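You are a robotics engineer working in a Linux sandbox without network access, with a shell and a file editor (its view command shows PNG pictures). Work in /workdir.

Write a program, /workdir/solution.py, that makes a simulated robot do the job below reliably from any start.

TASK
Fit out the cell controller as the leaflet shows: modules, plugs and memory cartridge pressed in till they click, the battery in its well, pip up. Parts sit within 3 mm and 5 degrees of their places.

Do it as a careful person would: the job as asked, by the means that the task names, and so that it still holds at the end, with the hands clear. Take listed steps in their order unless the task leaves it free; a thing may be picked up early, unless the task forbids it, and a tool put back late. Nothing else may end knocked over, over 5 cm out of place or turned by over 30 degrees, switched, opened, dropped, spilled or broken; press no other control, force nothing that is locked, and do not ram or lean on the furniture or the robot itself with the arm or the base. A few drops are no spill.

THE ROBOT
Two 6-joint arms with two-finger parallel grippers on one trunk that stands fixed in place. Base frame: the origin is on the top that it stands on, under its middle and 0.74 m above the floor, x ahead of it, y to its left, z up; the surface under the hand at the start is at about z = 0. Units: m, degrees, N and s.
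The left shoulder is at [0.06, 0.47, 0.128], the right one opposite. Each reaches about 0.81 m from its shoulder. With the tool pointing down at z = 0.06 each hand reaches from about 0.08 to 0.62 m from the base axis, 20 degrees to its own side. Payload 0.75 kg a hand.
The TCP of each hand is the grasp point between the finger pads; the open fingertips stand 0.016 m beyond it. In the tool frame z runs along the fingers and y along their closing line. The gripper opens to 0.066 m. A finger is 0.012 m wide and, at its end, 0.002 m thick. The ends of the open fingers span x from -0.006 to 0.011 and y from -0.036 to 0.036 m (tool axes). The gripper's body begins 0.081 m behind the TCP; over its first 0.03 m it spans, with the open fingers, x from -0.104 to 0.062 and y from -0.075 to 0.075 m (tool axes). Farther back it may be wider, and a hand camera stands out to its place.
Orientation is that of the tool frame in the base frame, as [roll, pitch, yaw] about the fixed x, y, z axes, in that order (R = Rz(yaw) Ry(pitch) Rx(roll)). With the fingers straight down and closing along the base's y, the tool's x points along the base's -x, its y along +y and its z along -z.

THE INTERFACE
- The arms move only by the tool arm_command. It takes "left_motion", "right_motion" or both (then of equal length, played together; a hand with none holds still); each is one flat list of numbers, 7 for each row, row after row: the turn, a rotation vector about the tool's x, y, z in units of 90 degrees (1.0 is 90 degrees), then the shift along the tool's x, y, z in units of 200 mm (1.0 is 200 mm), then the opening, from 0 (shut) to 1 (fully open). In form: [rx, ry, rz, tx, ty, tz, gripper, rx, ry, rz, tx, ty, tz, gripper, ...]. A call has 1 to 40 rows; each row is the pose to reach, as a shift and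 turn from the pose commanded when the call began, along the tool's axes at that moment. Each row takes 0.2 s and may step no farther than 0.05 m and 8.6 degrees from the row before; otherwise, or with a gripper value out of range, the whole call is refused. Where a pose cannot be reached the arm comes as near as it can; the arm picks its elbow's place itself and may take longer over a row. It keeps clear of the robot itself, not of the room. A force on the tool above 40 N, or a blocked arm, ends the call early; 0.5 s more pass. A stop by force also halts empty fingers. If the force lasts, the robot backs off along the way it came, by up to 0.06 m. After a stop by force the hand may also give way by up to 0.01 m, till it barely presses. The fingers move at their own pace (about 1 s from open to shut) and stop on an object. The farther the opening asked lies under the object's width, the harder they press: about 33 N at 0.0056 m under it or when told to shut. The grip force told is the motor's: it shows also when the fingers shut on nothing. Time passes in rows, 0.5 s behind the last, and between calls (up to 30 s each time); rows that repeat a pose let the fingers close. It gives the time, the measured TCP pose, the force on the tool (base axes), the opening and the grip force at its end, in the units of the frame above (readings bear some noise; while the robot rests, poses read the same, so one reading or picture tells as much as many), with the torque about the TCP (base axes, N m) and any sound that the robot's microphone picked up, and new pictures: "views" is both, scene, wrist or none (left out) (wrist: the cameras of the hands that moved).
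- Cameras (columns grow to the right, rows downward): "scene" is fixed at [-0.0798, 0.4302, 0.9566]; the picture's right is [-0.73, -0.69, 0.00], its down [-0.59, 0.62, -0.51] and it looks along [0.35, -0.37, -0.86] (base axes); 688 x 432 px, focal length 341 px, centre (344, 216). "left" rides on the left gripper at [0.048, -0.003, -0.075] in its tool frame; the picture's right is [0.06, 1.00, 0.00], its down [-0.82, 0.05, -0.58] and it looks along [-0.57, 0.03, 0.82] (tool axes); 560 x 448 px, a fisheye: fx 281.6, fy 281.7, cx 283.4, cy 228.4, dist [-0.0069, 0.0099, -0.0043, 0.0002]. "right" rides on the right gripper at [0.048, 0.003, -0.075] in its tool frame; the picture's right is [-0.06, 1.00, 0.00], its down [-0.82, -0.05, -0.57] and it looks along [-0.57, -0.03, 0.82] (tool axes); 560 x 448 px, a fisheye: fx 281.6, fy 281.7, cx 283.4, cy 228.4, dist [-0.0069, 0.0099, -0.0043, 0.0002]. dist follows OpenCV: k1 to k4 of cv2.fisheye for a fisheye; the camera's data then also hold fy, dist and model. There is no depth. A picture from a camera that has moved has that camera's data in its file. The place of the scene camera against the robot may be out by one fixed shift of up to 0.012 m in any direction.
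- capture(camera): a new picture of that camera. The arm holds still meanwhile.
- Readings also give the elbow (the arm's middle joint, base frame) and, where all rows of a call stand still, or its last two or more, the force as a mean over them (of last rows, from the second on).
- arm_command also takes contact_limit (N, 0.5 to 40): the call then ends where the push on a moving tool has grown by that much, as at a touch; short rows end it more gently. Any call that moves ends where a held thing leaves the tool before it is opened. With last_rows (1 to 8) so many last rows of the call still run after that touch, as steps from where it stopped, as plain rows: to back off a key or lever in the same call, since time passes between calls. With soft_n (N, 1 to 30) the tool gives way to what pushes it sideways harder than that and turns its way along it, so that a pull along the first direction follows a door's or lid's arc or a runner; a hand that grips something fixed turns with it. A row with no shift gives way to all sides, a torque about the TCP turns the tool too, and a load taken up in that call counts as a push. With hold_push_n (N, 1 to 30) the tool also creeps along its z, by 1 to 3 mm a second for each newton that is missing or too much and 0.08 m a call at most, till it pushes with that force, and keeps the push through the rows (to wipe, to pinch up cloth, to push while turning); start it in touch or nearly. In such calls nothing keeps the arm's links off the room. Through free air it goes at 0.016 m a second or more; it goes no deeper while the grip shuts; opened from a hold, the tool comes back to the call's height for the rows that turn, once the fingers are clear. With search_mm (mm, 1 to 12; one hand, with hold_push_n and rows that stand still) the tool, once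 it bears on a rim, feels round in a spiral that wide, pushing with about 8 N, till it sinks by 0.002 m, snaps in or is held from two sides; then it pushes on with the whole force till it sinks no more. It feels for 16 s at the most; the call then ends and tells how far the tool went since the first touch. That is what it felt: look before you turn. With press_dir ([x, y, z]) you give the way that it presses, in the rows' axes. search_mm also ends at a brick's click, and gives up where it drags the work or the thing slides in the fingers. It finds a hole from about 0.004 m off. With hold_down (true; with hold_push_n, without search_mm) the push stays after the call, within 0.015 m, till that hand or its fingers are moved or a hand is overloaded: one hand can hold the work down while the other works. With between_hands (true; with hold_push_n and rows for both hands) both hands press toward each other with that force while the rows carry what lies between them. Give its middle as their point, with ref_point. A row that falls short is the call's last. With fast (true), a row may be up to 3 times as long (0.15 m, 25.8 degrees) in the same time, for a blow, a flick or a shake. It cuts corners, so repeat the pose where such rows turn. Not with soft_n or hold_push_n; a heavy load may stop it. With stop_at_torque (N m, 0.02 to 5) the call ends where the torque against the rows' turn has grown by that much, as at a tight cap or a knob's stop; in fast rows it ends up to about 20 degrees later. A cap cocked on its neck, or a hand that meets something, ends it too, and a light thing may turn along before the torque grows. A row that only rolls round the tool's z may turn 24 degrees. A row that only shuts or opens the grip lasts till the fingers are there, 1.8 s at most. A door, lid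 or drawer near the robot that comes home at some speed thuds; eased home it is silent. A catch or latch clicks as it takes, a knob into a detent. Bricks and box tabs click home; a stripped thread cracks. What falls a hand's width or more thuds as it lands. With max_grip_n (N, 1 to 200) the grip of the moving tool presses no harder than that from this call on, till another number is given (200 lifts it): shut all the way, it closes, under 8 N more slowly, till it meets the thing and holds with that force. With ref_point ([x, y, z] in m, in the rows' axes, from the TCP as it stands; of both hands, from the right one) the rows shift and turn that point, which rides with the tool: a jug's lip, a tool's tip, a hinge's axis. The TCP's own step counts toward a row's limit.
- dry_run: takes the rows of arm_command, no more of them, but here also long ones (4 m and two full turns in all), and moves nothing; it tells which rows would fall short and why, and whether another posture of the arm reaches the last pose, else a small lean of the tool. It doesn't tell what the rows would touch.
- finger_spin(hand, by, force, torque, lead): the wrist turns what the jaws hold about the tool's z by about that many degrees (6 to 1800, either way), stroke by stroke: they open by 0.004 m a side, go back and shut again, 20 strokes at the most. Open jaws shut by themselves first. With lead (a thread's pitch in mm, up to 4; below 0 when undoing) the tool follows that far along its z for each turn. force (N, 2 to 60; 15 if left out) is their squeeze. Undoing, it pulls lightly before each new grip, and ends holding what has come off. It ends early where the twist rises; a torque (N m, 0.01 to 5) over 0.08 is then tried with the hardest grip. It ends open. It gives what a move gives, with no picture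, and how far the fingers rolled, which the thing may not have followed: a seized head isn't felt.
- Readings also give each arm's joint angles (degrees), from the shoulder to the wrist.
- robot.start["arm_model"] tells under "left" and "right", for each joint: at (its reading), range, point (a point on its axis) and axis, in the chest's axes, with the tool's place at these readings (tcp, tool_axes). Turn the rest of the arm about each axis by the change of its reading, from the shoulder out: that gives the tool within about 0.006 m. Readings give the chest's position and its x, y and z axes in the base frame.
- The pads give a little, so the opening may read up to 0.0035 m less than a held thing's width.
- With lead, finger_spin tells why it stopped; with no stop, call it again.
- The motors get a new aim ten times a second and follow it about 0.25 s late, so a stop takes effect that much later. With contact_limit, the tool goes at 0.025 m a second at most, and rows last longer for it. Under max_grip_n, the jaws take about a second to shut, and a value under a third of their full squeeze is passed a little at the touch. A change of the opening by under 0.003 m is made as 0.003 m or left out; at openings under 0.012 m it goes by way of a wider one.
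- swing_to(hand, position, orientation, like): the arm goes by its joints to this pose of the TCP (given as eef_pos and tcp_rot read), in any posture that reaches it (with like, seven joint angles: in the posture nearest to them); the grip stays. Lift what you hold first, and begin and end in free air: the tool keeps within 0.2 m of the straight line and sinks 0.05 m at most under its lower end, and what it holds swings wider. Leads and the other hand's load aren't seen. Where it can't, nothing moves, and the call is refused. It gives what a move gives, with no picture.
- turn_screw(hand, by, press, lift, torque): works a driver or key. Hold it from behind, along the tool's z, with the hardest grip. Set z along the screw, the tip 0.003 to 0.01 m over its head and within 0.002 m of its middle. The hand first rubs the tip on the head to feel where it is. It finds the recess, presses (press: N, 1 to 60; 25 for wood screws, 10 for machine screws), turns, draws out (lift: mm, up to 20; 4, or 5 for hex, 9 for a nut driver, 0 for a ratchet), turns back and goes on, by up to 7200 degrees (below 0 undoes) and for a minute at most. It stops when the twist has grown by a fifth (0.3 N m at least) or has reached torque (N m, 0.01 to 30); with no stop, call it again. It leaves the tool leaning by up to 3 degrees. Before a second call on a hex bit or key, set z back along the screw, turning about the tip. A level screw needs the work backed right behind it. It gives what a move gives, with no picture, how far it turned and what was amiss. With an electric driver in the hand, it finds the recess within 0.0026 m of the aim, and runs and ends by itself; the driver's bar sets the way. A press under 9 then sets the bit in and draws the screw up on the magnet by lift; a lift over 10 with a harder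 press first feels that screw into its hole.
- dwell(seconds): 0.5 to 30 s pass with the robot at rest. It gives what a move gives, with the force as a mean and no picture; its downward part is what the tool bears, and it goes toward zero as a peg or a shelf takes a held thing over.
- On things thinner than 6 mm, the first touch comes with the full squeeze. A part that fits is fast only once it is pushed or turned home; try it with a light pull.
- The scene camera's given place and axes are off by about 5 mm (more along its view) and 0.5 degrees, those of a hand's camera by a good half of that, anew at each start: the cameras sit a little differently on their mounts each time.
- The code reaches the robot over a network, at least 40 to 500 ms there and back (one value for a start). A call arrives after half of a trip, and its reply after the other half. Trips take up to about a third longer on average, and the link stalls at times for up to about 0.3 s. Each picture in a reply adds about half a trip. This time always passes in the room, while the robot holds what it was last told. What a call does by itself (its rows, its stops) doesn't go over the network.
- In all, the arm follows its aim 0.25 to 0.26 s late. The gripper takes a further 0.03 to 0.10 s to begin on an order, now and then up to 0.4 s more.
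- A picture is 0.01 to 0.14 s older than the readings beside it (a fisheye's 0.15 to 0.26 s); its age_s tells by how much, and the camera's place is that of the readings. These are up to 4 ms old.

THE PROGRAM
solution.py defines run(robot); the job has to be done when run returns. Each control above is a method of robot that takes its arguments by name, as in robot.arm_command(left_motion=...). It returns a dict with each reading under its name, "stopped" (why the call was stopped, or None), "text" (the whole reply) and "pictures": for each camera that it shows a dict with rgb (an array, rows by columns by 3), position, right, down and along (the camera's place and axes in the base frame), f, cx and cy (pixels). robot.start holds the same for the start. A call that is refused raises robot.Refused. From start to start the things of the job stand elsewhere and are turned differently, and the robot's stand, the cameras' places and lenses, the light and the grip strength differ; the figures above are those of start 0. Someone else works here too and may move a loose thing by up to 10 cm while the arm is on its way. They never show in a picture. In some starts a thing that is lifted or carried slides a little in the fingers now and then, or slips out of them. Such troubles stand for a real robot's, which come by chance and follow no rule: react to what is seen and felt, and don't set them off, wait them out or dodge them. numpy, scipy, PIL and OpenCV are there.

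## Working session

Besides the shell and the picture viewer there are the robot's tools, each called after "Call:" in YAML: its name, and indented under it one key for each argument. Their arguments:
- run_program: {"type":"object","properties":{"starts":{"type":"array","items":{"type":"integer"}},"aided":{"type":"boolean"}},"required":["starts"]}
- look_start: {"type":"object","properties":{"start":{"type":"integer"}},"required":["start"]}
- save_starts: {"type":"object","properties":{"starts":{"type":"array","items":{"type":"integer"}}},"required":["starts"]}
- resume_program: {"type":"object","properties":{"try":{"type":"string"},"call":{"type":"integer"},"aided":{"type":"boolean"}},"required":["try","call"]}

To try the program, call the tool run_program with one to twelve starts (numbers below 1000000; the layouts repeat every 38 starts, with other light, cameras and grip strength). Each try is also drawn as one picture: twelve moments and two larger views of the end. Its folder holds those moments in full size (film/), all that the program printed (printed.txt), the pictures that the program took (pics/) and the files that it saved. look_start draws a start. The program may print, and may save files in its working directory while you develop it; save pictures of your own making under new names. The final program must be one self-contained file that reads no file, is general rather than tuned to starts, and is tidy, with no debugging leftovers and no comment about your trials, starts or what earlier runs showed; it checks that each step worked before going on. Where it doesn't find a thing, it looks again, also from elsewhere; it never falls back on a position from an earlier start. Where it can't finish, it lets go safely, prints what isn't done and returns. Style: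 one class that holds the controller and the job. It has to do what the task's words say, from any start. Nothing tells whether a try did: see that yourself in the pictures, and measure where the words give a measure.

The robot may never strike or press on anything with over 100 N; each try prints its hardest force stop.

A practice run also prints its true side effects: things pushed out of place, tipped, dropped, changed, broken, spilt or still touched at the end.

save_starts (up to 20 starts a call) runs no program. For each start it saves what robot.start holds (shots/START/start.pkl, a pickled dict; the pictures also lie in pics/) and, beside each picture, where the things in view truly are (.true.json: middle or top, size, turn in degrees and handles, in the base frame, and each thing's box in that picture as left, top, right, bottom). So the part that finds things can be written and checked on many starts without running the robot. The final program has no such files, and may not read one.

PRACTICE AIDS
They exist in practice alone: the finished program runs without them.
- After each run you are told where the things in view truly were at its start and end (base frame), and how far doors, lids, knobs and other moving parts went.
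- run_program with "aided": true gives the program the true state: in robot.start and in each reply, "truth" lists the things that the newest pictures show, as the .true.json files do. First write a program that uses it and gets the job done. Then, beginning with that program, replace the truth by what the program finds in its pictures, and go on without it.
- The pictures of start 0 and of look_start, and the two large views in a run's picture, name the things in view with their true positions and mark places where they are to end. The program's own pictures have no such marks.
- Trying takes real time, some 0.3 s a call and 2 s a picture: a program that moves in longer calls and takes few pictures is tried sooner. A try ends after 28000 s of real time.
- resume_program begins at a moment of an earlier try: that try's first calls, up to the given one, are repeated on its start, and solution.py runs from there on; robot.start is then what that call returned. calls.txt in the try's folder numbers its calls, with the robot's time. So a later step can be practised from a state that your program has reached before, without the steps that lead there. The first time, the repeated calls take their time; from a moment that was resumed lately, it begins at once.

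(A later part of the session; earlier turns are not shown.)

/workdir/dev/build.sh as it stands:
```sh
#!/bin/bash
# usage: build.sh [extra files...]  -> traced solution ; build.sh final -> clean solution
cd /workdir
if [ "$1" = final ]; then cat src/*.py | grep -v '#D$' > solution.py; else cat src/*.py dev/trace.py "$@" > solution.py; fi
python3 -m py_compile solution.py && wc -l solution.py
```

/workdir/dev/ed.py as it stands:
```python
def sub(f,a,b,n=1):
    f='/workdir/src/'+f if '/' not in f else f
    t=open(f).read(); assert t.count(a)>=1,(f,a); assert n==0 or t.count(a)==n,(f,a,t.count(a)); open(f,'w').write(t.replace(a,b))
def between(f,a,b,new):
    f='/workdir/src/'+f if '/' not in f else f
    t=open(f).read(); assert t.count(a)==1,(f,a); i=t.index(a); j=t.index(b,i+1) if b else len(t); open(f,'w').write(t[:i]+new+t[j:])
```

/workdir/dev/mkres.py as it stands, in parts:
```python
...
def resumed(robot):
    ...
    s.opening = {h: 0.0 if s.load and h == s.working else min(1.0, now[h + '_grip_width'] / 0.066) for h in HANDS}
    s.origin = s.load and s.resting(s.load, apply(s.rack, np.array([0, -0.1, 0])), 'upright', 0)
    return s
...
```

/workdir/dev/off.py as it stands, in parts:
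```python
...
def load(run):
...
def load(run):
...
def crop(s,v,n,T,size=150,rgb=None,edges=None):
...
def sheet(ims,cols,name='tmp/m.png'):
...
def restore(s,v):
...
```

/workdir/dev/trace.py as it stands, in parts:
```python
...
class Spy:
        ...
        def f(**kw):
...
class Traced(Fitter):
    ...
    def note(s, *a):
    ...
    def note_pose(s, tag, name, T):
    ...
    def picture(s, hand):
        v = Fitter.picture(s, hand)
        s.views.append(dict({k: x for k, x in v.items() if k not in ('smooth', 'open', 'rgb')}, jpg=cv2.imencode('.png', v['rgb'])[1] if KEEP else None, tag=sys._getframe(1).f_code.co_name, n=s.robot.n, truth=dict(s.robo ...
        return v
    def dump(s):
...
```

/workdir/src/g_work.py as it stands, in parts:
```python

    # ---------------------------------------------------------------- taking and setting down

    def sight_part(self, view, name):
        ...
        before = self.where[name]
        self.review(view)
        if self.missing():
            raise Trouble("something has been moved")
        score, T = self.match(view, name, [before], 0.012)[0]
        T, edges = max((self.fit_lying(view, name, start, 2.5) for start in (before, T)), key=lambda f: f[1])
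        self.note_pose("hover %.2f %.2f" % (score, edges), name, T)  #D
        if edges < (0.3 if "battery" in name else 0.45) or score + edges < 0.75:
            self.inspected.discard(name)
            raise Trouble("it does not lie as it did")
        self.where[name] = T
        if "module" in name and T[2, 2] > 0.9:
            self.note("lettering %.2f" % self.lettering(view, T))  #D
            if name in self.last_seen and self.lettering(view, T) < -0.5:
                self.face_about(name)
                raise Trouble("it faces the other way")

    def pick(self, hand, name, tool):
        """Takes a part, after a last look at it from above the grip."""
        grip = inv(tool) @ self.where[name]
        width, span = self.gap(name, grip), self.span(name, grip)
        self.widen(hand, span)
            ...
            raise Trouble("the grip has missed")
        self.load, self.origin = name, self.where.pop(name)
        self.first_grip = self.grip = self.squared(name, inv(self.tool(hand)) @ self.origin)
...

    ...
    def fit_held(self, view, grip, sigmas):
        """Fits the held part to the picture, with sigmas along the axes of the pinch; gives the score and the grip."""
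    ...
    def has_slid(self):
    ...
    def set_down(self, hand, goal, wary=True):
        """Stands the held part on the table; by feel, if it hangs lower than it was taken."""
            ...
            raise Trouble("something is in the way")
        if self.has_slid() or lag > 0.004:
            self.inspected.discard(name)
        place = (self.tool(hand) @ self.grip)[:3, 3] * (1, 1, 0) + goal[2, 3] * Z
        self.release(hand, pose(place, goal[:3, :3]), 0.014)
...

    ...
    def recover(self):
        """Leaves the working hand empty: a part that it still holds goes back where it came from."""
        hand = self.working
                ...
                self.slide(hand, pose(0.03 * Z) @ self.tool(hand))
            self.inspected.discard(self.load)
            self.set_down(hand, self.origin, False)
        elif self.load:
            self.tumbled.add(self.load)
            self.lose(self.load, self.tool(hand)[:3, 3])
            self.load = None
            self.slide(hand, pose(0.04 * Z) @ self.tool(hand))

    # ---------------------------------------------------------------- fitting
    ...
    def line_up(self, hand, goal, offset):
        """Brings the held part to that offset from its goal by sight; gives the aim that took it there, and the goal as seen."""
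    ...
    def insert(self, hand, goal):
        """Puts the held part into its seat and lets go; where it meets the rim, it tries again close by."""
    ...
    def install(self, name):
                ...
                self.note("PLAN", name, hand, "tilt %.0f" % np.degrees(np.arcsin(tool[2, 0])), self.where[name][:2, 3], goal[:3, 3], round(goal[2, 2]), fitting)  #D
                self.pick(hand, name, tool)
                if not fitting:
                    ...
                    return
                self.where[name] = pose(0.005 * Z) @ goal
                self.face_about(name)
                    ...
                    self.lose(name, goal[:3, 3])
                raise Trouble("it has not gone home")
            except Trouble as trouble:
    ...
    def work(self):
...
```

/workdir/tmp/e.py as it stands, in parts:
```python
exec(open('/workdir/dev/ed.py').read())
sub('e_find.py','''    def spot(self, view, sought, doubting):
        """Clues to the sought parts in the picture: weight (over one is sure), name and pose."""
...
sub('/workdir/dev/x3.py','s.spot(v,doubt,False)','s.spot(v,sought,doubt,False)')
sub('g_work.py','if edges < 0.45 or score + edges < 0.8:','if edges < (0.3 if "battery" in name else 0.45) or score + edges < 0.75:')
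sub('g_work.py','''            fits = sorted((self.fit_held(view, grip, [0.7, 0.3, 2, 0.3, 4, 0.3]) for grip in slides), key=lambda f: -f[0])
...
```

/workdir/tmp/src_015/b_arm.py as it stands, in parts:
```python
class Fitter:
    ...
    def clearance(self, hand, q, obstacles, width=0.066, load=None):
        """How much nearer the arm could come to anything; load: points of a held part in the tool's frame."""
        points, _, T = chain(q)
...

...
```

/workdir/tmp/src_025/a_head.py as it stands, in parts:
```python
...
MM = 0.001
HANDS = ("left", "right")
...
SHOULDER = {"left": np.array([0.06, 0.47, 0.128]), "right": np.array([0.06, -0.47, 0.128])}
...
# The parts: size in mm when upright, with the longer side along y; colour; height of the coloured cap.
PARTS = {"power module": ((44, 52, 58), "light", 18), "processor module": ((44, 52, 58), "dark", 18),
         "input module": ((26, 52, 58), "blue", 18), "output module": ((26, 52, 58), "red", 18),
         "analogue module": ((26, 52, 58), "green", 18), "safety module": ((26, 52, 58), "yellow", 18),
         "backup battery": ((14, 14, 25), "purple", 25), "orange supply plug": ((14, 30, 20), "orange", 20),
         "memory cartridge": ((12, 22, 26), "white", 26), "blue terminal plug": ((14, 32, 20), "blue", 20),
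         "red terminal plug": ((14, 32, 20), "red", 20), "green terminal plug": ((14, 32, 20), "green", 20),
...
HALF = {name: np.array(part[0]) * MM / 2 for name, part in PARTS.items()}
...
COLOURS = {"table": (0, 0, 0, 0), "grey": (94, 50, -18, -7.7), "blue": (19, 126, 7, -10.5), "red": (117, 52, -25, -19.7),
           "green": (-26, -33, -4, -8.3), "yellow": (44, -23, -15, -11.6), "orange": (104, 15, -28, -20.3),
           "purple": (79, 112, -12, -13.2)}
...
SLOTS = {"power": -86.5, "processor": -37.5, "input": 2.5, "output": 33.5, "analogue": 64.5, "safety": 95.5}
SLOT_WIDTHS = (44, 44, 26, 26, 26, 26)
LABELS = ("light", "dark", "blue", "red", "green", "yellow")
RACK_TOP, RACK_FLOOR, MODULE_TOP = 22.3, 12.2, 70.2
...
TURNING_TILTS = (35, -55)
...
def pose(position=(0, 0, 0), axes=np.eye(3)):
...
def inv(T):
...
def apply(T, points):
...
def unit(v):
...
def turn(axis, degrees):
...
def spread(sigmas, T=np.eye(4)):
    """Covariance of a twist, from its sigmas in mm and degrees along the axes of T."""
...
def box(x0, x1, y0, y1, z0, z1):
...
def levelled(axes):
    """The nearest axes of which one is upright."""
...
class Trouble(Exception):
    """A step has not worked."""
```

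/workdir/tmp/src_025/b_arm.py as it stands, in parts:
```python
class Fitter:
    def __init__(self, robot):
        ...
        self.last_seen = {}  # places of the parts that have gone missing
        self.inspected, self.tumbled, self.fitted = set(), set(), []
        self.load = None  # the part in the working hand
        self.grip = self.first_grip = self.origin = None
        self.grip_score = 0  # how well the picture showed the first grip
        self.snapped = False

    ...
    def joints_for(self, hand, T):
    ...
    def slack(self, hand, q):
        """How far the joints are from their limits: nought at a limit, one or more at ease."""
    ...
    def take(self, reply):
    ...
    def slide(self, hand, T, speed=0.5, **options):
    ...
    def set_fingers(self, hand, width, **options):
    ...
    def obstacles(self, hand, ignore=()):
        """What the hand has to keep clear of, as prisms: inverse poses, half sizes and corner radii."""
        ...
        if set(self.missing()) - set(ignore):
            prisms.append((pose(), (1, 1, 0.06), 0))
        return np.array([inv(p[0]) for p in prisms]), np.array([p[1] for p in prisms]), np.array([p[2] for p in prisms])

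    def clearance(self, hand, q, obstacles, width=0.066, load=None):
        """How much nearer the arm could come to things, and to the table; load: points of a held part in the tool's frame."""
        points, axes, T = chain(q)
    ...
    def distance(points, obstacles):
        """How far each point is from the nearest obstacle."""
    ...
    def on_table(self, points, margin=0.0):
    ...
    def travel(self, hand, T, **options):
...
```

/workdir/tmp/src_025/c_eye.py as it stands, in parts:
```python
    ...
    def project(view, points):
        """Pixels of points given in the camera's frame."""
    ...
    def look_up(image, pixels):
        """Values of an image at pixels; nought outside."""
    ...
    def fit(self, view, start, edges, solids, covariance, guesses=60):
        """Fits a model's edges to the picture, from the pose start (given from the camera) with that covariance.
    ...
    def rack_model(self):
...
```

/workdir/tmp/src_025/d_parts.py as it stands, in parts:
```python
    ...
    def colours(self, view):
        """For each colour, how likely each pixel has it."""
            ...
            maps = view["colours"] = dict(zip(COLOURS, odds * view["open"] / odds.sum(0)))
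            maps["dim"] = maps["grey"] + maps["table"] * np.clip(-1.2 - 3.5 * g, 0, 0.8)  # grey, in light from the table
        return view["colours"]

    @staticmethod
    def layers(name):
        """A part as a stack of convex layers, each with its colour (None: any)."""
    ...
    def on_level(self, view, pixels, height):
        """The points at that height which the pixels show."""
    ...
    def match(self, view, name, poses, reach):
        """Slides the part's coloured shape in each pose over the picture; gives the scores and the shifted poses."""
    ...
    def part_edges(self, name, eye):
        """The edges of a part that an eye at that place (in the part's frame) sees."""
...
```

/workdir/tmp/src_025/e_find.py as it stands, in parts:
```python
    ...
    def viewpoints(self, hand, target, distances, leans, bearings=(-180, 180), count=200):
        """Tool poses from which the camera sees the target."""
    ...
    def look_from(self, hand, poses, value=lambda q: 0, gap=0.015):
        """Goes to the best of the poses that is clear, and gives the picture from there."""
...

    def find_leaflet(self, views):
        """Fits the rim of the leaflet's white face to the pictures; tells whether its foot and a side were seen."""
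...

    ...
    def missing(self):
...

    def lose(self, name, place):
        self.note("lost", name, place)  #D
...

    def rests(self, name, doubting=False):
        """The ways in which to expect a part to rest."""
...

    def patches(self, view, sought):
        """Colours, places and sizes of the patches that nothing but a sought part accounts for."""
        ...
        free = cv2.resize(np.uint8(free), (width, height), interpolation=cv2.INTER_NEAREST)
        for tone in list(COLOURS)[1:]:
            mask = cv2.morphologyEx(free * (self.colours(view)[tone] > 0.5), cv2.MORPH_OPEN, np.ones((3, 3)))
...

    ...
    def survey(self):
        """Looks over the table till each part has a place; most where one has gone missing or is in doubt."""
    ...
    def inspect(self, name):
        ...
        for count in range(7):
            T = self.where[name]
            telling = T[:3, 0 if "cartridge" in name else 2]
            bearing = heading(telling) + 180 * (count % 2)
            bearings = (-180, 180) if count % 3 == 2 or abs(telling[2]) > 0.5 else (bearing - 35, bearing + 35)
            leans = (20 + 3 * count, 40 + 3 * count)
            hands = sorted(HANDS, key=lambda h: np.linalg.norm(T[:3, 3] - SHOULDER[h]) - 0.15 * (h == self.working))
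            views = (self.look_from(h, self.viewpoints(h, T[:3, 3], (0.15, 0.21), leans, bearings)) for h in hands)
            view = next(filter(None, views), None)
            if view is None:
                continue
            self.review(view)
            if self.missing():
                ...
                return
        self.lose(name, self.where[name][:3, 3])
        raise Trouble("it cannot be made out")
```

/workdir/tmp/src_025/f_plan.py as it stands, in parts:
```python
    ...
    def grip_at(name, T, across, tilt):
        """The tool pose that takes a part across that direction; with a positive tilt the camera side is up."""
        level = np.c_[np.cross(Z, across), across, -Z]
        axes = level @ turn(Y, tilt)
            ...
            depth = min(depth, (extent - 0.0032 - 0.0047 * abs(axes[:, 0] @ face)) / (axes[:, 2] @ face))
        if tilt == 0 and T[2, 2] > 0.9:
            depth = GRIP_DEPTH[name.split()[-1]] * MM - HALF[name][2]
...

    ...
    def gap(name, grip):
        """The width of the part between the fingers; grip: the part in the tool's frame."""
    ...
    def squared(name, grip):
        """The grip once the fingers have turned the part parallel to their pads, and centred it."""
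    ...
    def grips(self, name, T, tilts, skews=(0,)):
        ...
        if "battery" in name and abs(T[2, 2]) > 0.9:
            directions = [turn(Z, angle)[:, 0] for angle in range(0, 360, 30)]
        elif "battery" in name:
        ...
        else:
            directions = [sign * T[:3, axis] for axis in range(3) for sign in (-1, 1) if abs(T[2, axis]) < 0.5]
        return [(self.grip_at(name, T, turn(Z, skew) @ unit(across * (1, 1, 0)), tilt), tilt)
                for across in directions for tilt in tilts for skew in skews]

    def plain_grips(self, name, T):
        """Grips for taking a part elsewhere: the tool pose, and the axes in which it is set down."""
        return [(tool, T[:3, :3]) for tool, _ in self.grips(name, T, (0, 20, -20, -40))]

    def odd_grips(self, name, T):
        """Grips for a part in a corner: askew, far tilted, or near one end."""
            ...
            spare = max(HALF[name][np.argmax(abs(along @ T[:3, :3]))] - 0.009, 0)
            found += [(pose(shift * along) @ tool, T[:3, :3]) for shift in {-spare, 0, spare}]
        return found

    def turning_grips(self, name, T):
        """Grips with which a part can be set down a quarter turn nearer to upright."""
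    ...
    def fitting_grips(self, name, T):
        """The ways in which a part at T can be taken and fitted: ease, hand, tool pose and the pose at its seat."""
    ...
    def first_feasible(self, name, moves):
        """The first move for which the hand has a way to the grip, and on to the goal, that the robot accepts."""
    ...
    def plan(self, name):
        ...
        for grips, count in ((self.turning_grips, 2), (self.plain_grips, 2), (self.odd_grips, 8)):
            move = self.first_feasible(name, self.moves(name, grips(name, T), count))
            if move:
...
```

```bash
cd /workdir && export OMP_NUM_THREADS=1 OPENBLAS_NUM_THREADS=1 && cat > src/e_hunt.py <<'EOF'

    # ---------------------------------------------------------------- a part that has fallen

    def surprise(self, view, name):
        """How much better than the known things each colour of the part explains a pixel; and where the pixel's ray ends."""
        maps, eye = self.colours(view), self.camera(view)[:3, 3]
        ground, free = self.free_ground(view, self.missing(), 2)
        things = [(self.rack, bounds, "metal") for bounds in (*self.rack_model()[1], box(-139.5, 139.5, -55.2, 50.2, 0, 3))]
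        things += [(self.rack, box(x - width / 2, x + width / 2, -39, -30, 22, 22.5), label if label in COLOURS else "grey")
                   for x, width, label in zip(SLOTS.values(), SLOT_WIDTHS, LABELS)]
        things += [(T, np.array([corners.min(0), corners.max(0)]), "dark" if "processor" in other else tone)
                   for other, T in self.where.items() for tone, corners in self.layers(other) if tone]
        share, tones = np.ones(free.shape), np.where(free, "table", "anything")
        for T, bounds, tone in things:
            spans = (bounds[:, None, None] - apply(inv(T), eye)) / ((ground - eye) @ T[:3, :3] + 1e-9)
            enter = spans.min(0).max(-1)
            hit = (enter > 0) & (enter < np.minimum(share, spans.max(0).min(-1)))
            share[hit], tones[hit] = enter[hit], tone
        explained = np.max([cv2.dilate(np.uint8(tones == tone), np.ones((3, 3))) * maps.get(tone, view["open"])[::2, ::2]
                            for tone in np.unique(tones)], 0)
        gains = [cv2.blur(np.float32(maps[tone][::2, ::2] - explained), (2, 2)) for tone, _ in self.layers(name) if tone]
        return np.stack([gains[0], gains[-1]], -1), eye + share[..., None] * (ground - eye)

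    def presence(self, views, name, places, axes):
        """For each pose of the part, the share of its surface that shows where nothing else explains the pictures."""
        grid = np.array([(a, b, side) for a in np.linspace(-0.8, 0.8, 4) for b in np.linspace(-0.8, 0.8, 4) for side in (-1, 1)])
        points = np.vstack([np.roll(grid, shift, 1) for shift in range(3)])
        normals, points = np.trunc(points) / HALF[name], points * HALF[name]
        capped = points[:, 2] > HALF[name][2] - PARTS[name][2] * MM
        total = 0
        for view in views:
            back, (gains, ends) = inv(self.camera(view)), view["surprise"]
            turned = np.swapaxes(back[:3, :3] @ axes, 1, 2)
            local = points @ turned + apply(back, places)[:, None]
            far, pixels = np.linalg.norm(local, axis=-1), self.project(view, local) / 2
            facing = np.maximum(-((normals @ turned) * local).sum(-1) / far, 0)
            shown = far < self.look_up(np.linalg.norm(apply(back, ends), axis=-1), pixels) + 0.002
            gain = self.look_up(gains, pixels)
            total = total + (facing * shown * np.where(capped, gain[..., 1], gain[..., 0])).sum(1)
        return 4 * total / abs(normals).sum() / len(views)

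    def gather(self, views, name, count=400):
        """Lets random poses of the part climb to where the pictures show it; gives their presence and them, the best first."""
        size, seeds, odds = np.linalg.norm(HALF[name]), [], []
        for view in views:
            (gains, ends), eye = view["surprise"], self.camera(view)[:3, 3]
            far = np.linalg.norm(ends - eye, axis=-1)
            seeds.append((ends + unit(eye - ends) * size * self.random.uniform(0.5, 3, far.shape + (1,))).reshape(-1, 3))
            odds.append((np.maximum(cv2.erode(gains[..., 1], np.ones((2, 2))), 0) ** 2 * far ** 2 * (far < 0.45) + 1e-12).ravel())
        places = self.random.choice(np.vstack(seeds), 10 * count, p=np.hstack(odds) / np.sum(odds))
        axes = Rotation.from_quat(self.random.normal(size=(len(places), 4))).as_matrix()
        scores = self.presence(views, name, places, axes)
        for step in np.geomspace(0.4, 0.04, 60):
            best = np.argsort(-scores)[:int(count * (step / 0.4) ** 0.5)]
            scores, places, axes = scores[best], places[best], axes[best]
            moved = places + 0.5 * step * size * self.random.normal(size=places.shape)
            turned = Rotation.from_rotvec(step * self.random.normal(size=places.shape)).as_matrix() @ axes
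            tried = self.presence(views, name, moved, turned)
            better = tried > scores
            scores[better], places[better], axes[better] = tried[better], moved[better], turned[better]
        return [(scores[i], pose(places[i], axes[i])) for i in np.argsort(-scores)]

    def fit_free(self, views, name, T, sigmas):
        """Refines a part's pose by its edges in all the pictures; gives the pose and the share of the edges that were met."""
        covariance, scores = spread(sigmas), []
        for view in views:
            camera = self.camera(view)
            solids = [(inv(T) @ self.rack, self.rack_model()[1])]
            solids += [(inv(T) @ place, np.array([(-HALF[other], HALF[other])])) for other, place in self.where.items()
                       if other != name and np.linalg.norm((place - T)[:3, 3]) < 0.12]
            seen, information, score = self.fit(view, inv(camera) @ T, lambda eye: self.part_edges(name, eye), solids, covariance, 20)
            T, scores = camera @ seen, scores + [score]
            covariance = np.linalg.inv(np.linalg.inv(covariance) + information / 3) + spread([0.7, 0.7, 0.7, 0.5, 0.5, 0.5])
        return T, np.mean(scores[len(scores) // 2:])

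    def pin_down(self, views, name, poses):
        """The pose near one of those that agrees best with the edges and colours in the pictures, and its merit."""
        size, found = np.linalg.norm(HALF[name]) / MM, []
        for T in poses:
            T, edges = self.fit_free(2 * views, name, T, [1 + size / 25] * 3 + [6] * 3)
            found.append((edges + self.presence(views, name, T[None, :3, 3], T[None, :3, :3])[0], T))
        return max(found, key=lambda f: f[0])

    def perched(self, name):
        """Whether a part rests on something else than the bare table."""
        T = self.where[name]
        return abs(T[2, :3]).max() < 0.985 or T[2, 3] - abs(T[2, :3]) @ HALF[name] > 0.0035

    def hunt(self, name):
        """Looks from all round for a part that may have come to rest anyhow, near where it was last seen."""
        place, views = self.last_seen[name] * (1, 1, 0.4), []
        for count in range(9):
            view = self.look_at(place, (0.15, 0.26), (25, 55), (100 * count - 35, 100 * count + 35))
            if view is None:
                continue
            views = views[-4:] + [dict(view, surprise=self.surprise(view, name))]
            if len(views) < 2:
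                continue
            found = self.gather(views, name)
            self.note_pose("gather %.2f" % found[0][0], name, found[0][1])  #D
            if found[0][0] < 0.15:
                continue
            place = found[0][1][:3, 3]
            if len(views) > 3:
                merit, T = self.pin_down(views, name, [T for _, T in found[:60:3]])
                self.note_pose("hunt %.2f" % merit, name, T)  #D
                if merit > 0.9:
                    self.where[name] = T
                    if not self.perched(name):
                        axes = levelled(T[:3, :3])
                        self.where[name] = pose((*T[:2, 3], abs(axes[2]) @ HALF[name]), axes)
                    break
        self.fallen.discard(name)
EOF
python3 - <<'EOF'
exec(open('/workdir/dev/ed.py').read())
sub('a_head.py','''        self.inspected, self.tumbled, self.fitted = set(), set(), []
''','''        self.inspected, self.fitted = set(), []
        self.tumbled = set()  # parts that may rest on any face
        self.fallen = set()  # parts that may rest anyhow and on anything, till they have been looked for
''') if 'self.inspected, self.tumbled' in open('/workdir/src/a_head.py').read() else None
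sub('d_parts.py','''  # grey, in light from the table
''','''  # grey, in light from the table
            maps["metal"], maps["dark"] = (maps["grey"] * np.clip((limit - g) / 0.15, 0, 1) for limit in (0.18, -0.4))
''')
between('e_find.py','''    def patches(self, view, sought):''','''        for tone in list(COLOURS)[1:]:''','''    def free_ground(self, view, ignore, stride):
        """The points on the table that a grid of pixels looks at, and which of them no known thing hides."""
        eye, (height, width) = self.camera(view)[:3, 3], view["open"].shape
        ground = self.on_level(view, np.mgrid[2:width:stride, 2:height:stride].T, 0)
        rays = ground + np.linspace(0.1, 0.9, 16)[:, None, None, None] ** 2 * (eye - ground)
        return ground, (self.distance(rays, self.obstacles(view["hand"], ignore)).min(0) > 0.003) & self.on_table(ground)

    def patches(self, view, sought):
        """Colours, places and sizes of the patches that nothing but a sought part accounts for."""
        eye = self.camera(view)[:3, 3]
        free = cv2.resize(np.uint8(self.free_ground(view, sought, 4)[1]), view["open"].shape[::-1], interpolation=cv2.INTER_NEAREST)
''')
sub('e_find.py','np.mgrid[2:width:stride, 2:height:stride].T, 0)','np.mgrid[:width:stride, :height:stride].T + stride / 2 - 1, 0)')
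sub('e_find.py','''    def find_leaflet(''','''    def look_at(self, place, distances, leans, bearings):
        """A picture of that place, by the hand that is best placed for it."""
        hands = sorted(HANDS, key=lambda h: np.linalg.norm(place - SHOULDER[h]) - 0.15 * (h == self.working))
        return next(filter(None, (self.look_from(h, self.viewpoints(h, place, distances, leans, bearings)) for h in hands)), None)

    def find_leaflet(''')
between('e_find.py','''            leans = (20 + 3 * count''','''            if view is None:
                continue
            self.review''','''            view = self.look_at(T[:3, 3], (0.15, 0.21), (20 + 3 * count, 40 + 3 * count), bearings)
''')
sub('e_find.py','''        self.lose(name, self.where[name][:3, 3])
        raise Trouble("it cannot be made out")''','''        self.lose(name, self.where[name][:3, 3], True)
        raise Trouble("it cannot be made out")''')
between('e_find.py','''    def lose(self''','''    def rests(''','''    def lose(self, name, place, fallen=False):
        self.note("lost", name, place)  #D
        self.where.pop(name, None)
        self.inspected.discard(name)
        self.last_seen[name] = place
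        if fallen:
            self.fallen.add(name)
            self.tumbled.add(name)

''')
sub('b_arm.py','''            prisms.append((pose(), (1, 1, 0.06), 0))
''','''            prisms.append((pose(), (1, 1, 0.06), 0))
        for name in self.fallen - set(ignore):
            top = (MODULE_TOP if self.fitted else RACK_TOP) * MM + 2 * HALF[name].max()
            prisms.append((self.rack, (0.115, 0.035, top - 0.02), 0.02))
''')
sub('b_arm.py','(0.115, 0.035, top - 0.02), 0.02','(0.115, 0.035, top), 0.02')
# grips for any pose
between('f_plan.py','''        level = np.c_[np.cross(Z, across)''','''        if tilt == 0 and T[2, 2]''','''        up = unit(Z - across[2] * across)
        level = np.c_[np.cross(up, across), across, -up]
        axes = level @ turn(Y, tilt)
        depth = 0.008
        for face in (-up, np.sign(tilt) * level[:, 0])[:1 + (tilt in TURNING_TILTS)]:
            extent = abs(face @ T[:3, :3]) @ HALF[name]
            depth = min(depth, (extent - 0.0032 - 0.0047 * abs(axes[:, 0] @ face)) / (axes[:, 2] @ face))
''')
sub('f_plan.py','directions = [turn(Z, angle)[:, 0] for angle in range(0, 360, 30)]','directions = [T[:3, :3] @ turn(Z, angle)[:, 0] for angle in range(0, 360, 30)]')
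sub('f_plan.py','if abs(T[2, axis]) < 0.5]','if abs(T[2, axis]) < 0.65]')
sub('f_plan.py','unit(across * (1, 1, 0)), tilt)','unit(across), tilt)')
sub('f_plan.py','return [(tool, T[:3, :3]) for tool, _ in self.grips(name, T, (0, 20, -20, -40))]','return [(tool, levelled(T[:3, :3])) for tool, _ in self.grips(name, T, (0, 20, -20, -40))]')
sub('f_plan.py','''found += [(pose(shift * along) @ tool, T[:3, :3]) for shift in {-spare, 0, spare}]''','''found += [(pose(shift * along) @ tool, levelled(T[:3, :3])) for shift in {-spare, 0, spare}]''')
sub('f_plan.py','''    def turning_grips(''','''    def shallow_grips(self, name, T):
        """Grips for a part that lies low between other things: by what stands out of it towards the hand."""
        found = []
        for tool, axes in self.plain_grips(name, T) + self.odd_grips(name, T)[::2]:
            depth = abs(tool[:3, 2] @ T[:3, :3]) @ HALF[name] + 0.016 - (inv(tool) @ T)[2, 3]
            found.append((tool @ pose(-max(depth - 0.4 * abs(tool[:3, 2] @ T[:3, :3]) @ HALF[name] - 0.004, 0) * Z), axes))
        return found

    def turning_grips(''')
between('f_plan.py','''        T = self.where[name]
        move = self.first''','''            move = self.first_feasible(name, self.moves''','''        T = self.where[name]
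        kinds = [(self.plain_grips, 2), (self.odd_grips, 8), (self.shallow_grips, 8)]
        if not self.perched(name):
            move = self.first_feasible(name, [grip[1:] for grip in sorted(self.fitting_grips(name, T), key=lambda grip: -grip[0])])
            if move:
                return *move, True
            kinds.insert(0, (self.turning_grips, 2))
        for grips, count in kinds:
''')
sub('g_work.py','''        score, T = self.match(view, name, [before], 0.012)[0]
''','''        if self.perched(name):
            T, edges = self.fit_free([view], name, before, [1.2, 1.2, 1.2, 1.5, 1.5, 1.5])
            self.note_pose("hover %.2f" % edges, name, T)  #D
            if edges < 0.3:
                self.lose(name, before[:3, 3], True)
                raise Trouble("it does not lie as it did")
            return
        score, T = self.match(view, name, [before], 0.012)[0]
''')
sub('g_work.py','''        if self.has_slid() or lag > 0.004:
            self.inspected.discard(name)
''','''        if self.has_slid() or lag > 0.004:
            self.inspected.discard(name)
''')
between('g_work.py','''            self.inspected.discard(self.load)
            self.set_down(hand, self.origin''','''    # ------''','''            self.inspected.discard(self.load)
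            self.set_down(hand, self.origin, False)
        elif self.load:
            name, self.load = self.load, None
            self.lose(name, self.tool(hand)[:3, 3], True)
            self.slide(hand, pose(max(0.02, 0.18 - self.tool(hand)[2, 3]) * Z) @ self.tool(hand))

''')
sub('g_work.py','''    def pick(self, hand, name, tool):
        """Takes a part, after a last look at it from above the grip."""
        grip = inv(tool) @ self.where[name]
''','''    def pick(self, hand, name, tool, goal):
        """Takes a part, after a last look at it from above the grip."""
        grip, perched = inv(tool) @ self.where[name], self.perched(name)
''')
sub('g_work.py','''            self.inspected.discard(name)
            raise Trouble("the grip has missed")
        self.load, self.origin = name, self.where.pop(name)
        self.first_grip = self.grip = self.squared(name, inv(self.tool(hand)) @ self.origin)
        self.grip_score, self.first_grip = self.fit_held(self.picture(hand), self.grip, [1.5, 0.6, 0.5, 0.4, 0.5, 0.4])
''','''            self.inspected.discard(name)
            if perched:
                self.lose(name, self.where[name][:3, 3], True)
            raise Trouble("the grip has missed")
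        self.first_grip = self.grip = self.squared(name, inv(self.tool(hand)) @ self.where[name])
        self.load, self.refuge = name, self.where.pop(name)
        if perched:
            self.refuge = goal
        sigmas = [2, 0.6, 2, 0.4, 5, 0.4] if perched else [1.5, 0.6, 0.5, 0.4, 0.5, 0.4]
        self.grip_score, self.first_grip = self.fit_held(self.picture(hand), self.grip, sigmas)
''')
sub('g_work.py','self.origin','self.refuge')
sub('g_work.py','a part that it still holds goes back where it came from.','a part that it still holds goes back to the table.')
sub('a_head.py','''        self.grip = self.first_grip = self.origin = None
''','''        self.grip = self.first_grip = None  # its pose in the tool's frame: now, and as it was taken
        self.refuge = None  # where it can be put back
''')
sub('g_work.py','self.pick(hand, name, tool)','self.pick(hand, name, tool, goal)')
sub('g_work.py','''                if self.missing():
                    self.survey()
                if name not in self.inspected:
''','''                for other in sorted(self.fallen):
                    self.hunt(other)
                if self.missing():
                    self.survey()
                if name not in self.inspected and not self.perched(name):
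''')
between('g_work.py','''                self.where[name] = pose(0.005 * Z) @ goal''','''                raise Trouble("it has not gone home")''','''                self.lose(name, goal[:3, 3], True)
''')
EOF
sed -i 's/origin=s.origin/origin=s.refuge, fallen=set(s.fallen), last_seen=dict(s.last_seen)/' dev/trace.py; sed -i 's/s.origin = /s.refuge = /' dev/mkres.py; grep -n "fallen" src/a_head.py; dev/build.sh
cat > dev/h2.py <<'EOF'
exec(open('/workdir/dev/off.py').read())
def test(run,name,lo,hi,pick=slice(0,5),show=True):
    s,V=load(run); VV=[v for v in V if lo<=v['n']<=hi and v['tag']=='look_from'][pick]
    views=[]
    for v in VV:
        w=restore(s,v); s.where.pop(name,None); s.last_seen[name]=0; s.load=None
        t=time.time(); views.append(dict(w,surprise=s.surprise(w,name)))
    t1=time.time()-t; tr=VV[-1]['truth'][name]
    t=time.time(); found=s.gather(views,name); t2=time.time()-t
    t=time.time(); merit,T=s.pin_down(views,name,[T for _,T in found[:60:3]]); t3=time.time()-t
    print(run,name,[v['n'] for v in VV],'gather %.2f'%found[0][0],(found[0][1][:3,3]-tr['centre'])*1e3,'merit %.2f'%merit,(T[:3,3]-tr['centre'])*1e3,'tilt %.0f/%s'%(np.degrees(np.arccos(T[2,2])),tr['tilt']),'%.1f %.1f %.1f'%(t1,t2,t3))
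    return [crop(s,v,name,T,170) for v in views]
if __name__=='__main__':
    ims=test('runs/024_start79','processor module',96,122,slice(-5,None))+test('runs/025_start134','power module',71,100,slice(0,5))
    sheet(ims,5)
EOF
python3 dev/h2.py
```

```text
1849 solution.pyTraceback (most recent call last):
  File "<stdin>", line 136, in <module>
  File "<string>", line 3, in sub
AssertionError: ('/workdir/src/a_head.py', '        self.grip = self.first_grip = self.origin = None\n')
Traceback (most recent call last):
  File "/workdir/dev/h2.py", line 14, in <module>
    ims=test('runs/024_start79','processor module',96,122,slice(-5,None))+test('runs/025_start134','power module',71,100,slice(0,5))
        ~~~~^^^^^^^^^^^^^^^^^^^^^^^^^^^^^^^^^^^^^^^^^^^^^^^^^^^^^^^^^^^^^
  File "/workdir/dev/h2.py", line 7, in test
    t=time.time(); views.append(dict(w,surprise=s.surprise(w,name)))
                                                ~~~~~~~~~~^^^^^^^^
  File "<string>", line 1138, in surprise
  File "<string>", line 1018, in free_ground
  File "<string>", line 404, in obstacles
AttributeError: 'Fitter' object has no attribute 'fallen'
```

```bash
cd /workdir && export OMP_NUM_THREADS=1 OPENBLAS_NUM_THREADS=1 && python3 - <<'EOF'
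exec(open('/workdir/dev/ed.py').read())
sub('b_arm.py','''        self.inspected, self.tumbled, self.fitted = set(), set(), []
''','''        self.inspected, self.fitted = set(), []
        self.tumbled = set()  # parts that may rest on any face
        self.fallen = set()  # parts that may rest anyhow and on anything, till they have been looked for
''')
sub('b_arm.py','''        self.grip = self.first_grip = self.origin = None
''','''        self.grip = self.first_grip = None  # its pose in the tool's frame: now, and as it was taken
        self.refuge = None  # where it can be put back
''')
sub('g_work.py','self.pick(hand, name, tool)','self.pick(hand, name, tool, goal)')
sub('g_work.py','''                if self.missing():
                    self.survey()
                if name not in self.inspected:
''','''                for other in sorted(self.fallen):
                    self.hunt(other)
                if self.missing():
                    self.survey()
                if name not in self.inspected and not self.perched(name):
''')
between('g_work.py','''                self.where[name] = pose(0.005 * Z) @ goal''','''                raise Trouble("it has not gone home")''','''                self.lose(name, goal[:3, 3], True)
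''')
EOF
dev/build.sh; python3 dev/h2.py
```

```text
1850 solution.py
runs/024_start79 processor module [114, 116, 118, 120, 122] gather 0.39 [ 5.927  0.78  -8.485] merit 1.08 [ 0.695 -1.604 -1.563] tilt 115/114 1.6 1.9 3.4
runs/025_start134 power module [75, 77, 79, 81, 83] gather 0.23 [-12.059  13.286  -4.483] merit 0.66 [140.478 -37.007 -29.514] tilt 4/0 1.6 1.9 3.1
```

View /workdir/tmp/m.png

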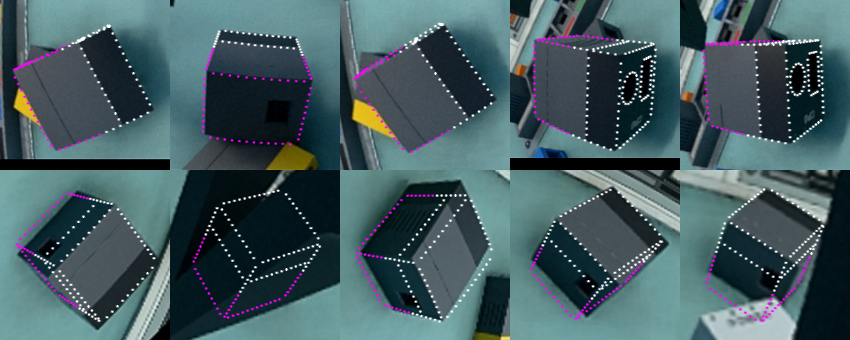

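```bash
cd /workdir && export OMP_NUM_THREADS=1 OPENBLAS_NUM_THREADS=1 && python3 - <<'EOF'
exec(open('/workdir/dev/ed.py').read())
sub('e_hunt.py','''        things += [(T, np.array([corners.min(0), corners.max(0)]), "dark" if "processor" in other else tone)
                   for other, T in self.where.items() for tone, corners in self.layers(other) if tone]
''','''        things += [(T, np.array([corners.min(0), corners.max(0)]), tone)
                   for other, T in self.where.items() for tone, corners in self.layers(other) if tone]
        if "processor module" in self.fitted:
            things.append((self.where["processor module"], box(-22, 22, -26, 26, 28, 29.5), "dark"))
''')
EOF
cat > dev/drop.py <<'EOF'

DROP_P = 0.6
class Dropper(Traced):
    def __init__(s, r):
        Traced.__init__(s, r); s.done = set(); s.plan_drop = {}
        s.rr = np.random.default_rng(int(r.start['pictures']['left']['rgb'].sum()))
        for n in PARTS:
            if s.rr.random() < DROP_P: s.plan_drop[n] = s.rr.choice(['way', 'high', 'high', 'low'])
    def let_fall(s, hand):
        name = s.load; s.note('DROP', name, s.plan_drop.pop(name), s.tool(hand)[:3, 3] - s.rack[:3, 3])
        w = s.gap(name, s.grip)
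        s.set_fingers(hand, w + 0.006); s.take(s.robot.dwell(seconds=1))
        s.slide(hand, pose(0.07 * Z) @ s.tool(hand)); s.set_fingers(hand, 0)
        raise Trouble('dropped')
    def insert(s, hand, goal):
        name = s.load; kind = s.plan_drop.get(name)
        if kind:
            entry = (RACK_TOP if "module" in name else MODULE_TOP) * MM + HALF[name][2] - goal[2, 3]
            T = pose((0.066 if "module" in name else entry + 0.025) * Z) @ goal @ inv(s.grip)
            if kind == 'way':
                for _ in range(20):
                    U = pose(np.r_[s.rr.normal(size=2) * 0.022, 0.012], ) @ T @ pose(axes=turn(Z, s.rr.normal() * 25) @ turn(Y, s.rr.normal() * 8))
                    if s.slack(hand, s.joints_for(hand, U)) > 0: T = U; break
            if kind == 'high': T = pose(np.r_[s.rr.normal(size=2) * 0.002, 0]) @ T
            s.travel(hand, T, views='wrist')
            if kind == 'low': s.line_up(hand, goal, np.r_[s.rr.normal(size=2) * 0.001, entry + 0.005])
            s.let_fall(hand)
        return Traced.insert(s, hand, goal)
    def install(s, name):
        try: Traced.install(s, name)
        except Trouble as t:
            s.note('FAILED', name, t); s.recover(); s.fallen.clear()
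            if name not in s.where or name in s.last_seen:
                s.where[name] = pose(s.robot.TR[name]['centre'])
            if 'module' in name: raise
def run(robot):
    s = Dropper(Spy(robot))
    try: s.work()
    except Exception: s.note(traceback.format_exc()); print('exception')
    finally: s.note('END t=%.0f cpu=%.0f' % (s.robot.t, time.process_time())); s.dump()
EOF
dev/build.sh dev/drop.py; python3 dev/h2.py; df -h /workdir | tail -1; du -sh runs
```

```text
1892 solution.py
runs/024_start79 processor module [114, 116, 118, 120, 122] gather 0.39 [ 5.927  0.78  -8.485] merit 1.08 [ 0.695 -1.604 -1.563] tilt 115/114 1.4 1.7 2.9
runs/025_start134 power module [75, 77, 79, 81, 83] gather 0.24 [-13.846   8.135   9.743] merit 0.61 [-19.513   3.259  13.133] tilt 120/0 1.4 1.7 2.9
/dev/vda        252G  9.2G   72G  12% /
7.6G	runs
```

Call:
run_program:
  starts: [180,181,182,183,184,185]
  aided: true

```text
start 180: the program ran to its end; ended at 1866 s after 826 calls; force stops 0; side effects: none; picture: runs/026_start180/film.png
truly, at the start (base frame, m): backup battery middle [0.349, 0.099, 0.013], turned 83.0 degrees; power module middle [0.127, 0.055, 0.022], turned 117.0 degrees; processor module middle [0.379, 0.292, 0.022], turned -110.0 degrees; input module middle [0.249, 0.34, 0.013], turned 172.0 degrees; output module middle [0.363, -0.032, 0.013], turned -100.0 degrees; analogue module middle [0.144, -0.326, 0.013], turned 125.0 degrees; safety module middle [0.192, -0.238, 0.013], turned 5.0 degrees; blue terminal plug middle [0.025, -0.114, 0.007], turned -156.0 degrees; red terminal plug middle [0.375, -0.147, 0.007], turned 53.0 degrees; green terminal plug middle [0.326, -0.309, 0.007], turned 174.0 degrees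; yellow terminal plug middle [0.397, -0.323, 0.007], turned 46.0 degrees; orange supply plug middle [0.307, 0.164, 0.007], turned -59.0 degrees; memory cartridge middle [0.119, 0.16, 0.006], turned 133.0 degrees; leaflet middle [0.562, -0.031, 0.133], turned -96.0 degrees
truly, at the end (base frame, m): backup battery middle [0.238, 0.007, 0.075], turned 128.0 degrees; power module middle [0.245, 0.066, 0.041], turned -90.0 degrees; processor module middle [0.245, 0.017, 0.041], turned -90.0 degrees; input module middle [0.245, -0.023, 0.041], turned -90.0 degrees; output module middle [0.245, -0.054, 0.041], turned -90.0 degrees; analogue module middle [0.245, -0.085, 0.041], turned -90.0 degrees; safety module middle [0.245, -0.116, 0.041], turned -90.0 degrees; blue terminal plug middle [0.239, -0.023, 0.072], turned -90.0 degrees; red terminal plug middle [0.239, -0.054, 0.072], turned -90.0 degrees; green terminal plug middle [0.239, -0.085, 0.072], turned -90.0 degrees; yellow terminal plug middle [0.239, -0.116, 0.072], turned -90.0 degrees; orange supply plug middle [0.237, 0.066, 0.072], turned 90.0 degrees; memory cartridge middle [0.238, 0.027, 0.075], turned 90.0 degrees
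All parts are fitted.

start 181: the program ran to its end; ended at 4413 s after 1873 calls; force stops 4, the hardest at 46 N; side effects: none; picture: runs/026_start181/film.png
truly, at the start (base frame, m): backup battery middle [0.393, 0.066, 0.013], turned -91.0 degrees; power module middle [0.353, 0.331, 0.022], turned 45.0 degrees; processor module middle [0.338, 0.235, 0.022], turned 108.0 degrees; input module middle [0.466, 0.466, 0.013], turned 41.0 degrees; output module middle [0.4, -0.191, 0.013], turned 164.0 degrees; analogue module middle [0.25, -0.417, 0.013], turned 67.0 degrees; safety module middle [0.428, -0.046, 0.013], turned 86.0 degrees; blue terminal plug middle [0.317, -0.264, 0.007], turned -158.0 degrees; red terminal plug middle [0.172, -0.026, 0.007], turned -55.0 degrees; green terminal plug middle [0.37, -0.409, 0.007], turned -26.0 degrees; yellow terminal plug middle [0.309, -0.336, 0.007], turned -114.0 degrees; orange supply plug middle [0.306, 0.437, 0.007], turned -71.0 degrees; memory cartridge middle [0.177, 0.195, 0.006], turned 121.0 degrees; leaflet middle [0.604, 0.066, 0.133], turned -96.0 degrees
truly, at the end (base frame, m): backup battery middle [0.305, 0.053, 0.019], turned -91.0 degrees; power module middle [0.295, 0.117, 0.041], turned -90.0 degrees; processor module middle [0.146, 0.045, 0.029], turned -41.0 degrees; input module middle [0.295, 0.027, 0.041], turned -90.0 degrees; output module middle [0.295, -0.003, 0.041], turned -90.0 degrees; analogue module middle [0.295, -0.034, 0.041], turned -90.0 degrees; safety module middle [0.295, -0.066, 0.041], turned -90.0 degrees; blue terminal plug middle [0.317, -0.264, 0.007], turned -158.0 degrees; red terminal plug middle [0.172, -0.026, 0.007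], turned -55.0 degrees; green terminal plug middle [0.37, -0.409, 0.007], turned -26.0 degrees; yellow terminal plug middle [0.309, -0.336, 0.007], turned -114.0 degrees; orange supply plug middle [0.287, 0.117, 0.072], turned -90.0 degrees; memory cartridge middle [0.151, 0.121, 0.006], turned 78.0 degrees
Not fitted: backup battery, memory cartridge, blue terminal plug, red terminal plug, green terminal plug, yellow terminal plug

start 182: the program ran to its end; ended at 916 s after 380 calls; force stops 0; side effects: none; picture: runs/026_start182/film.png
truly, at the start (base frame, m): backup battery middle [0.399, -0.014, 0.013], turned 144.0 degrees; power module middle [0.08, 0.243, 0.022], turned 79.0 degrees; processor module middle [0.213, 0.443, 0.022], turned 34.0 degrees; input module middle [0.123, 0.01, 0.013], turned -93.0 degrees; output module middle [0.443, 0.069, 0.013], turned -21.0 degrees; analogue module middle [0.206, -0.182, 0.013], turned -107.0 degrees; safety module middle [0.398, -0.081, 0.013], turned 113.0 degrees; blue terminal plug middle [0.324, -0.154, 0.007], turned 171.0 degrees; red terminal plug middle [0.178, -0.352, 0.007], turned -55.0 degrees; green terminal plug middle [0.443, -0.393, 0.007], turned -75.0 degrees; yellow terminal plug middle [0.414, -0.19, 0.007], turned 101.0 degrees; orange supply plug middle [0.469, 0.168, 0.007], turned 107.0 degrees; memory cartridge middle [0.19, 0.116, 0.006], turned 153.0 degrees; leaflet middle [0.616, 0.03, 0.133], turned -96.0 degrees
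truly, at the end (base frame, m): backup battery middle [0.399, -0.014, 0.013], turned 144.0 degrees; power module middle [0.295, 0.117, 0.041], turned -90.0 degrees; processor module middle [0.286, 0.06, 0.051], turned -88.0 degrees; input module middle [0.123, 0.01, 0.013], turned -93.0 degrees; output module middle [0.443, 0.069, 0.013], turned -21.0 degrees; analogue module middle [0.206, -0.182, 0.013], turned -107.0 degrees; safety module middle [0.398, -0.081, 0.013], turned 113.0 degrees; blue terminal plug middle [0.324, -0.154, 0.007], turned 171.0 degrees; red terminal plug middle [0.178, -0.352, 0.007], turned -55.0 degrees; green terminal plug middle [0.443, -0.393, 0.007], turned -75.0 degrees; yellow terminal plug middle [0.414, -0.19, 0.007], turned 101.0 degrees; orange supply plug middle [0.469, 0.168, 0.007], turned 107.0 degrees; memory cartridge middle [0.19, 0.116, 0.006], turned 153.0 degrees
Stopped, since not found: processor module.
Not fitted: processor module, input module, output module, analogue module, safety module, backup battery, orange supply plug, memory cartridge, blue terminal plug, red terminal plug, green terminal plug, yellow terminal plug

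start 183: the program ran to its end; ended at 1288 s after 502 calls; force stops 0; side effects: none; picture: runs/026_start183/film.png
truly, at the start (base frame, m): backup battery middle [0.235, 0.224, 0.013], turned -127.0 degrees; power module middle [0.426, -0.017, 0.022], turned -8.0 degrees; processor module middle [0.066, 0.104, 0.022], turned -71.0 degrees; input module middle [0.296, 0.387, 0.013], turned 92.0 degrees; output module middle [0.273, -0.272, 0.013], turned 171.0 degrees; analogue module middle [0.447, -0.373, 0.013], turned -132.0 degrees; safety module middle [0.348, -0.168, 0.013], turned 7.0 degrees; blue terminal plug middle [0.167, 0.004, 0.007], turned 67.0 degrees; red terminal plug middle [0.457, -0.097, 0.007], turned 89.0 degrees; green terminal plug middle [0.256, -0.195, 0.007], turned 72.0 degrees; yellow terminal plug middle [0.38, -0.284, 0.007], turned -164.0 degrees; orange supply plug middle [0.25, 0.268, 0.007], turned -3.0 degrees; memory cartridge middle [0.415, 0.184, 0.006], turned 176.0 degrees; leaflet middle [0.599, 0.103, 0.133], turned -88.0 degrees
truly, at the end (base frame, m): backup battery middle [0.235, 0.224, 0.013], turned -127.0 degrees; power module middle [0.295, 0.117, 0.041], turned -90.0 degrees; processor module middle [0.295, 0.067, 0.041], turned -90.0 degrees; input module middle [0.295, 0.028, 0.041], turned -90.0 degrees; output module middle [0.295, -0.004, 0.041], turned -90.0 degrees; analogue module middle [0.137, 0.023, 0.013], turned 168.0 degrees; safety module middle [0.348, -0.168, 0.013], turned 7.0 degrees; blue terminal plug middle [0.193, 0.021, 0.007], turned 97.0 degrees; red terminal plug middle [0.457, -0.097, 0.007], turned 89.0 degrees; green terminal plug middle [0.256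, -0.195, 0.007], turned 72.0 degrees; yellow terminal plug middle [0.38, -0.284, 0.007], turned -164.0 degrees; memory cartridge middle [0.415, 0.184, 0.006], turned 176.0 degrees
Stopped, since the grip has missed.
Not fitted: analogue module, safety module, backup battery, orange supply plug, memory cartridge, blue terminal plug, red terminal plug, green terminal plug, yellow terminal plug

start 184: the program ran to its end; ended at 669 s after 272 calls; force stops 0; side effects: none; picture: runs/026_start184/film.png
truly, at the start (base frame, m): backup battery middle [0.103, 0.137, 0.013], turned 20.0 degrees; power module middle [0.305, 0.183, 0.022], turned 51.0 degrees; processor module middle [0.409, 0.23, 0.022], turned -7.0 degrees; input module middle [0.101, 0.27, 0.013], turned 150.0 degrees; output module middle [0.033, -0.111, 0.013], turned -14.0 degrees; analogue module middle [0.211, -0.395, 0.013], turned -89.0 degrees; safety module middle [0.452, -0.397, 0.013], turned -54.0 degrees; blue terminal plug middle [0.367, -0.095, 0.007], turned -108.0 degrees; red terminal plug middle [0.082, -0.002, 0.007], turned 9.0 degrees; green terminal plug middle [0.133, -0.203, 0.007], turned 104.0 degrees; yellow terminal plug middle [0.316, -0.043, 0.007], turned 71.0 degrees; orange supply plug middle [0.313, 0.341, 0.007], turned 179.0 degrees; memory cartridge middle [0.333, 0.051, 0.006], turned -53.0 degrees; leaflet middle [0.555, -0.096, 0.133], turned -101.0 degrees
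truly, at the end (base frame, m): backup battery middle [0.103, 0.137, 0.013], turned 20.0 degrees; power module middle [0.243, 0.066, 0.049], turned -91.0 degrees; processor module middle [0.411, 0.229, 0.022], turned -11.0 degrees; input module middle [0.101, 0.27, 0.013], turned 150.0 degrees; output module middle [0.033, -0.111, 0.013], turned -14.0 degrees; analogue module middle [0.211, -0.395, 0.013], turned -89.0 degrees; safety module middle [0.452, -0.397, 0.013], turned -54.0 degrees; blue terminal plug middle [0.367, -0.095, 0.007], turned -108.0 degrees; red terminal plug middle [0.082, -0.002, 0.007], turned 9.0 degrees; green terminal plug middle [0.133, -0.203, 0.007], turned 104.0 degrees; yellow terminal plug middle [0.316, -0.043, 0.007], turned 71.0 degrees; orange supply plug middle [0.313, 0.341, 0.007], turned 179.0 degrees; memory cartridge middle [0.333, 0.051, 0.006], turned -53.0 degrees
Stopped, since not found: power module.
Not fitted: power module, processor module, input module, output module, analogue module, safety module, backup battery, orange supply plug, memory cartridge, blue terminal plug, red terminal plug, green terminal plug, yellow terminal plug

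start 185: the program ran to its end; ended at 4594 s after 1845 calls; force stops 2, the hardest at 40 N; side effects: none; picture: runs/026_start185/film.png
truly, at the start (base frame, m): backup battery middle [0.158, 0.243, 0.013], turned -7.0 degrees; power module middle [0.328, 0.416, 0.022], turned 52.0 degrees; processor module middle [0.235, 0.185, 0.022], turned -70.0 degrees; input module middle [0.048, 0.281, 0.013], turned 34.0 degrees; output module middle [0.253, -0.337, 0.013], turned -138.0 degrees; analogue module middle [0.104, -0.103, 0.013], turned 158.0 degrees; safety module middle [0.464, -0.17, 0.013], turned -18.0 degrees; blue terminal plug middle [0.338, -0.095, 0.007], turned 121.0 degrees; red terminal plug middle [0.372, -0.261, 0.007], turned -139.0 degrees; green terminal plug middle [0.096, -0.221, 0.007], turned -98.0 degrees; yellow terminal plug middle [0.219, -0.48, 0.007], turned 127.0 degrees; orange supply plug middle [0.105, -0.005, 0.007], turned 98.0 degrees; memory cartridge middle [0.345, 0.346, 0.006], turned -116.0 degrees; leaflet middle [0.547, 0.037, 0.133], turned -74.0 degrees
truly, at the end (base frame, m): backup battery middle [0.246, 0.023, 0.076], turned 21.0 degrees; power module middle [0.245, 0.066, 0.041], turned -90.0 degrees; processor module middle [0.245, 0.017, 0.041], turned -90.0 degrees; input module middle [0.245, -0.022, 0.041], turned -90.0 degrees; output module middle [0.245, -0.054, 0.041], turned -90.0 degrees; analogue module middle [0.245, -0.085, 0.041], turned -90.0 degrees; safety module middle [0.245, -0.116, 0.041], turned -90.0 degrees; blue terminal plug middle [0.338, -0.095, 0.007], turned 121.0 degrees; red terminal plug middle [0.372, -0.261, 0.007], turned -139.0 degrees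; green terminal plug middle [0.096, -0.221, 0.007], turned -98.0 degrees; yellow terminal plug middle [0.219, -0.48, 0.007], turned 127.0 degrees; orange supply plug middle [0.237, 0.066, 0.072], turned -90.0 degrees; memory cartridge middle [0.148, 0.125, 0.013], turned -22.0 degrees
Not fitted: backup battery, memory cartridge, blue terminal plug, red terminal plug, green terminal plug, yellow terminal plug
```

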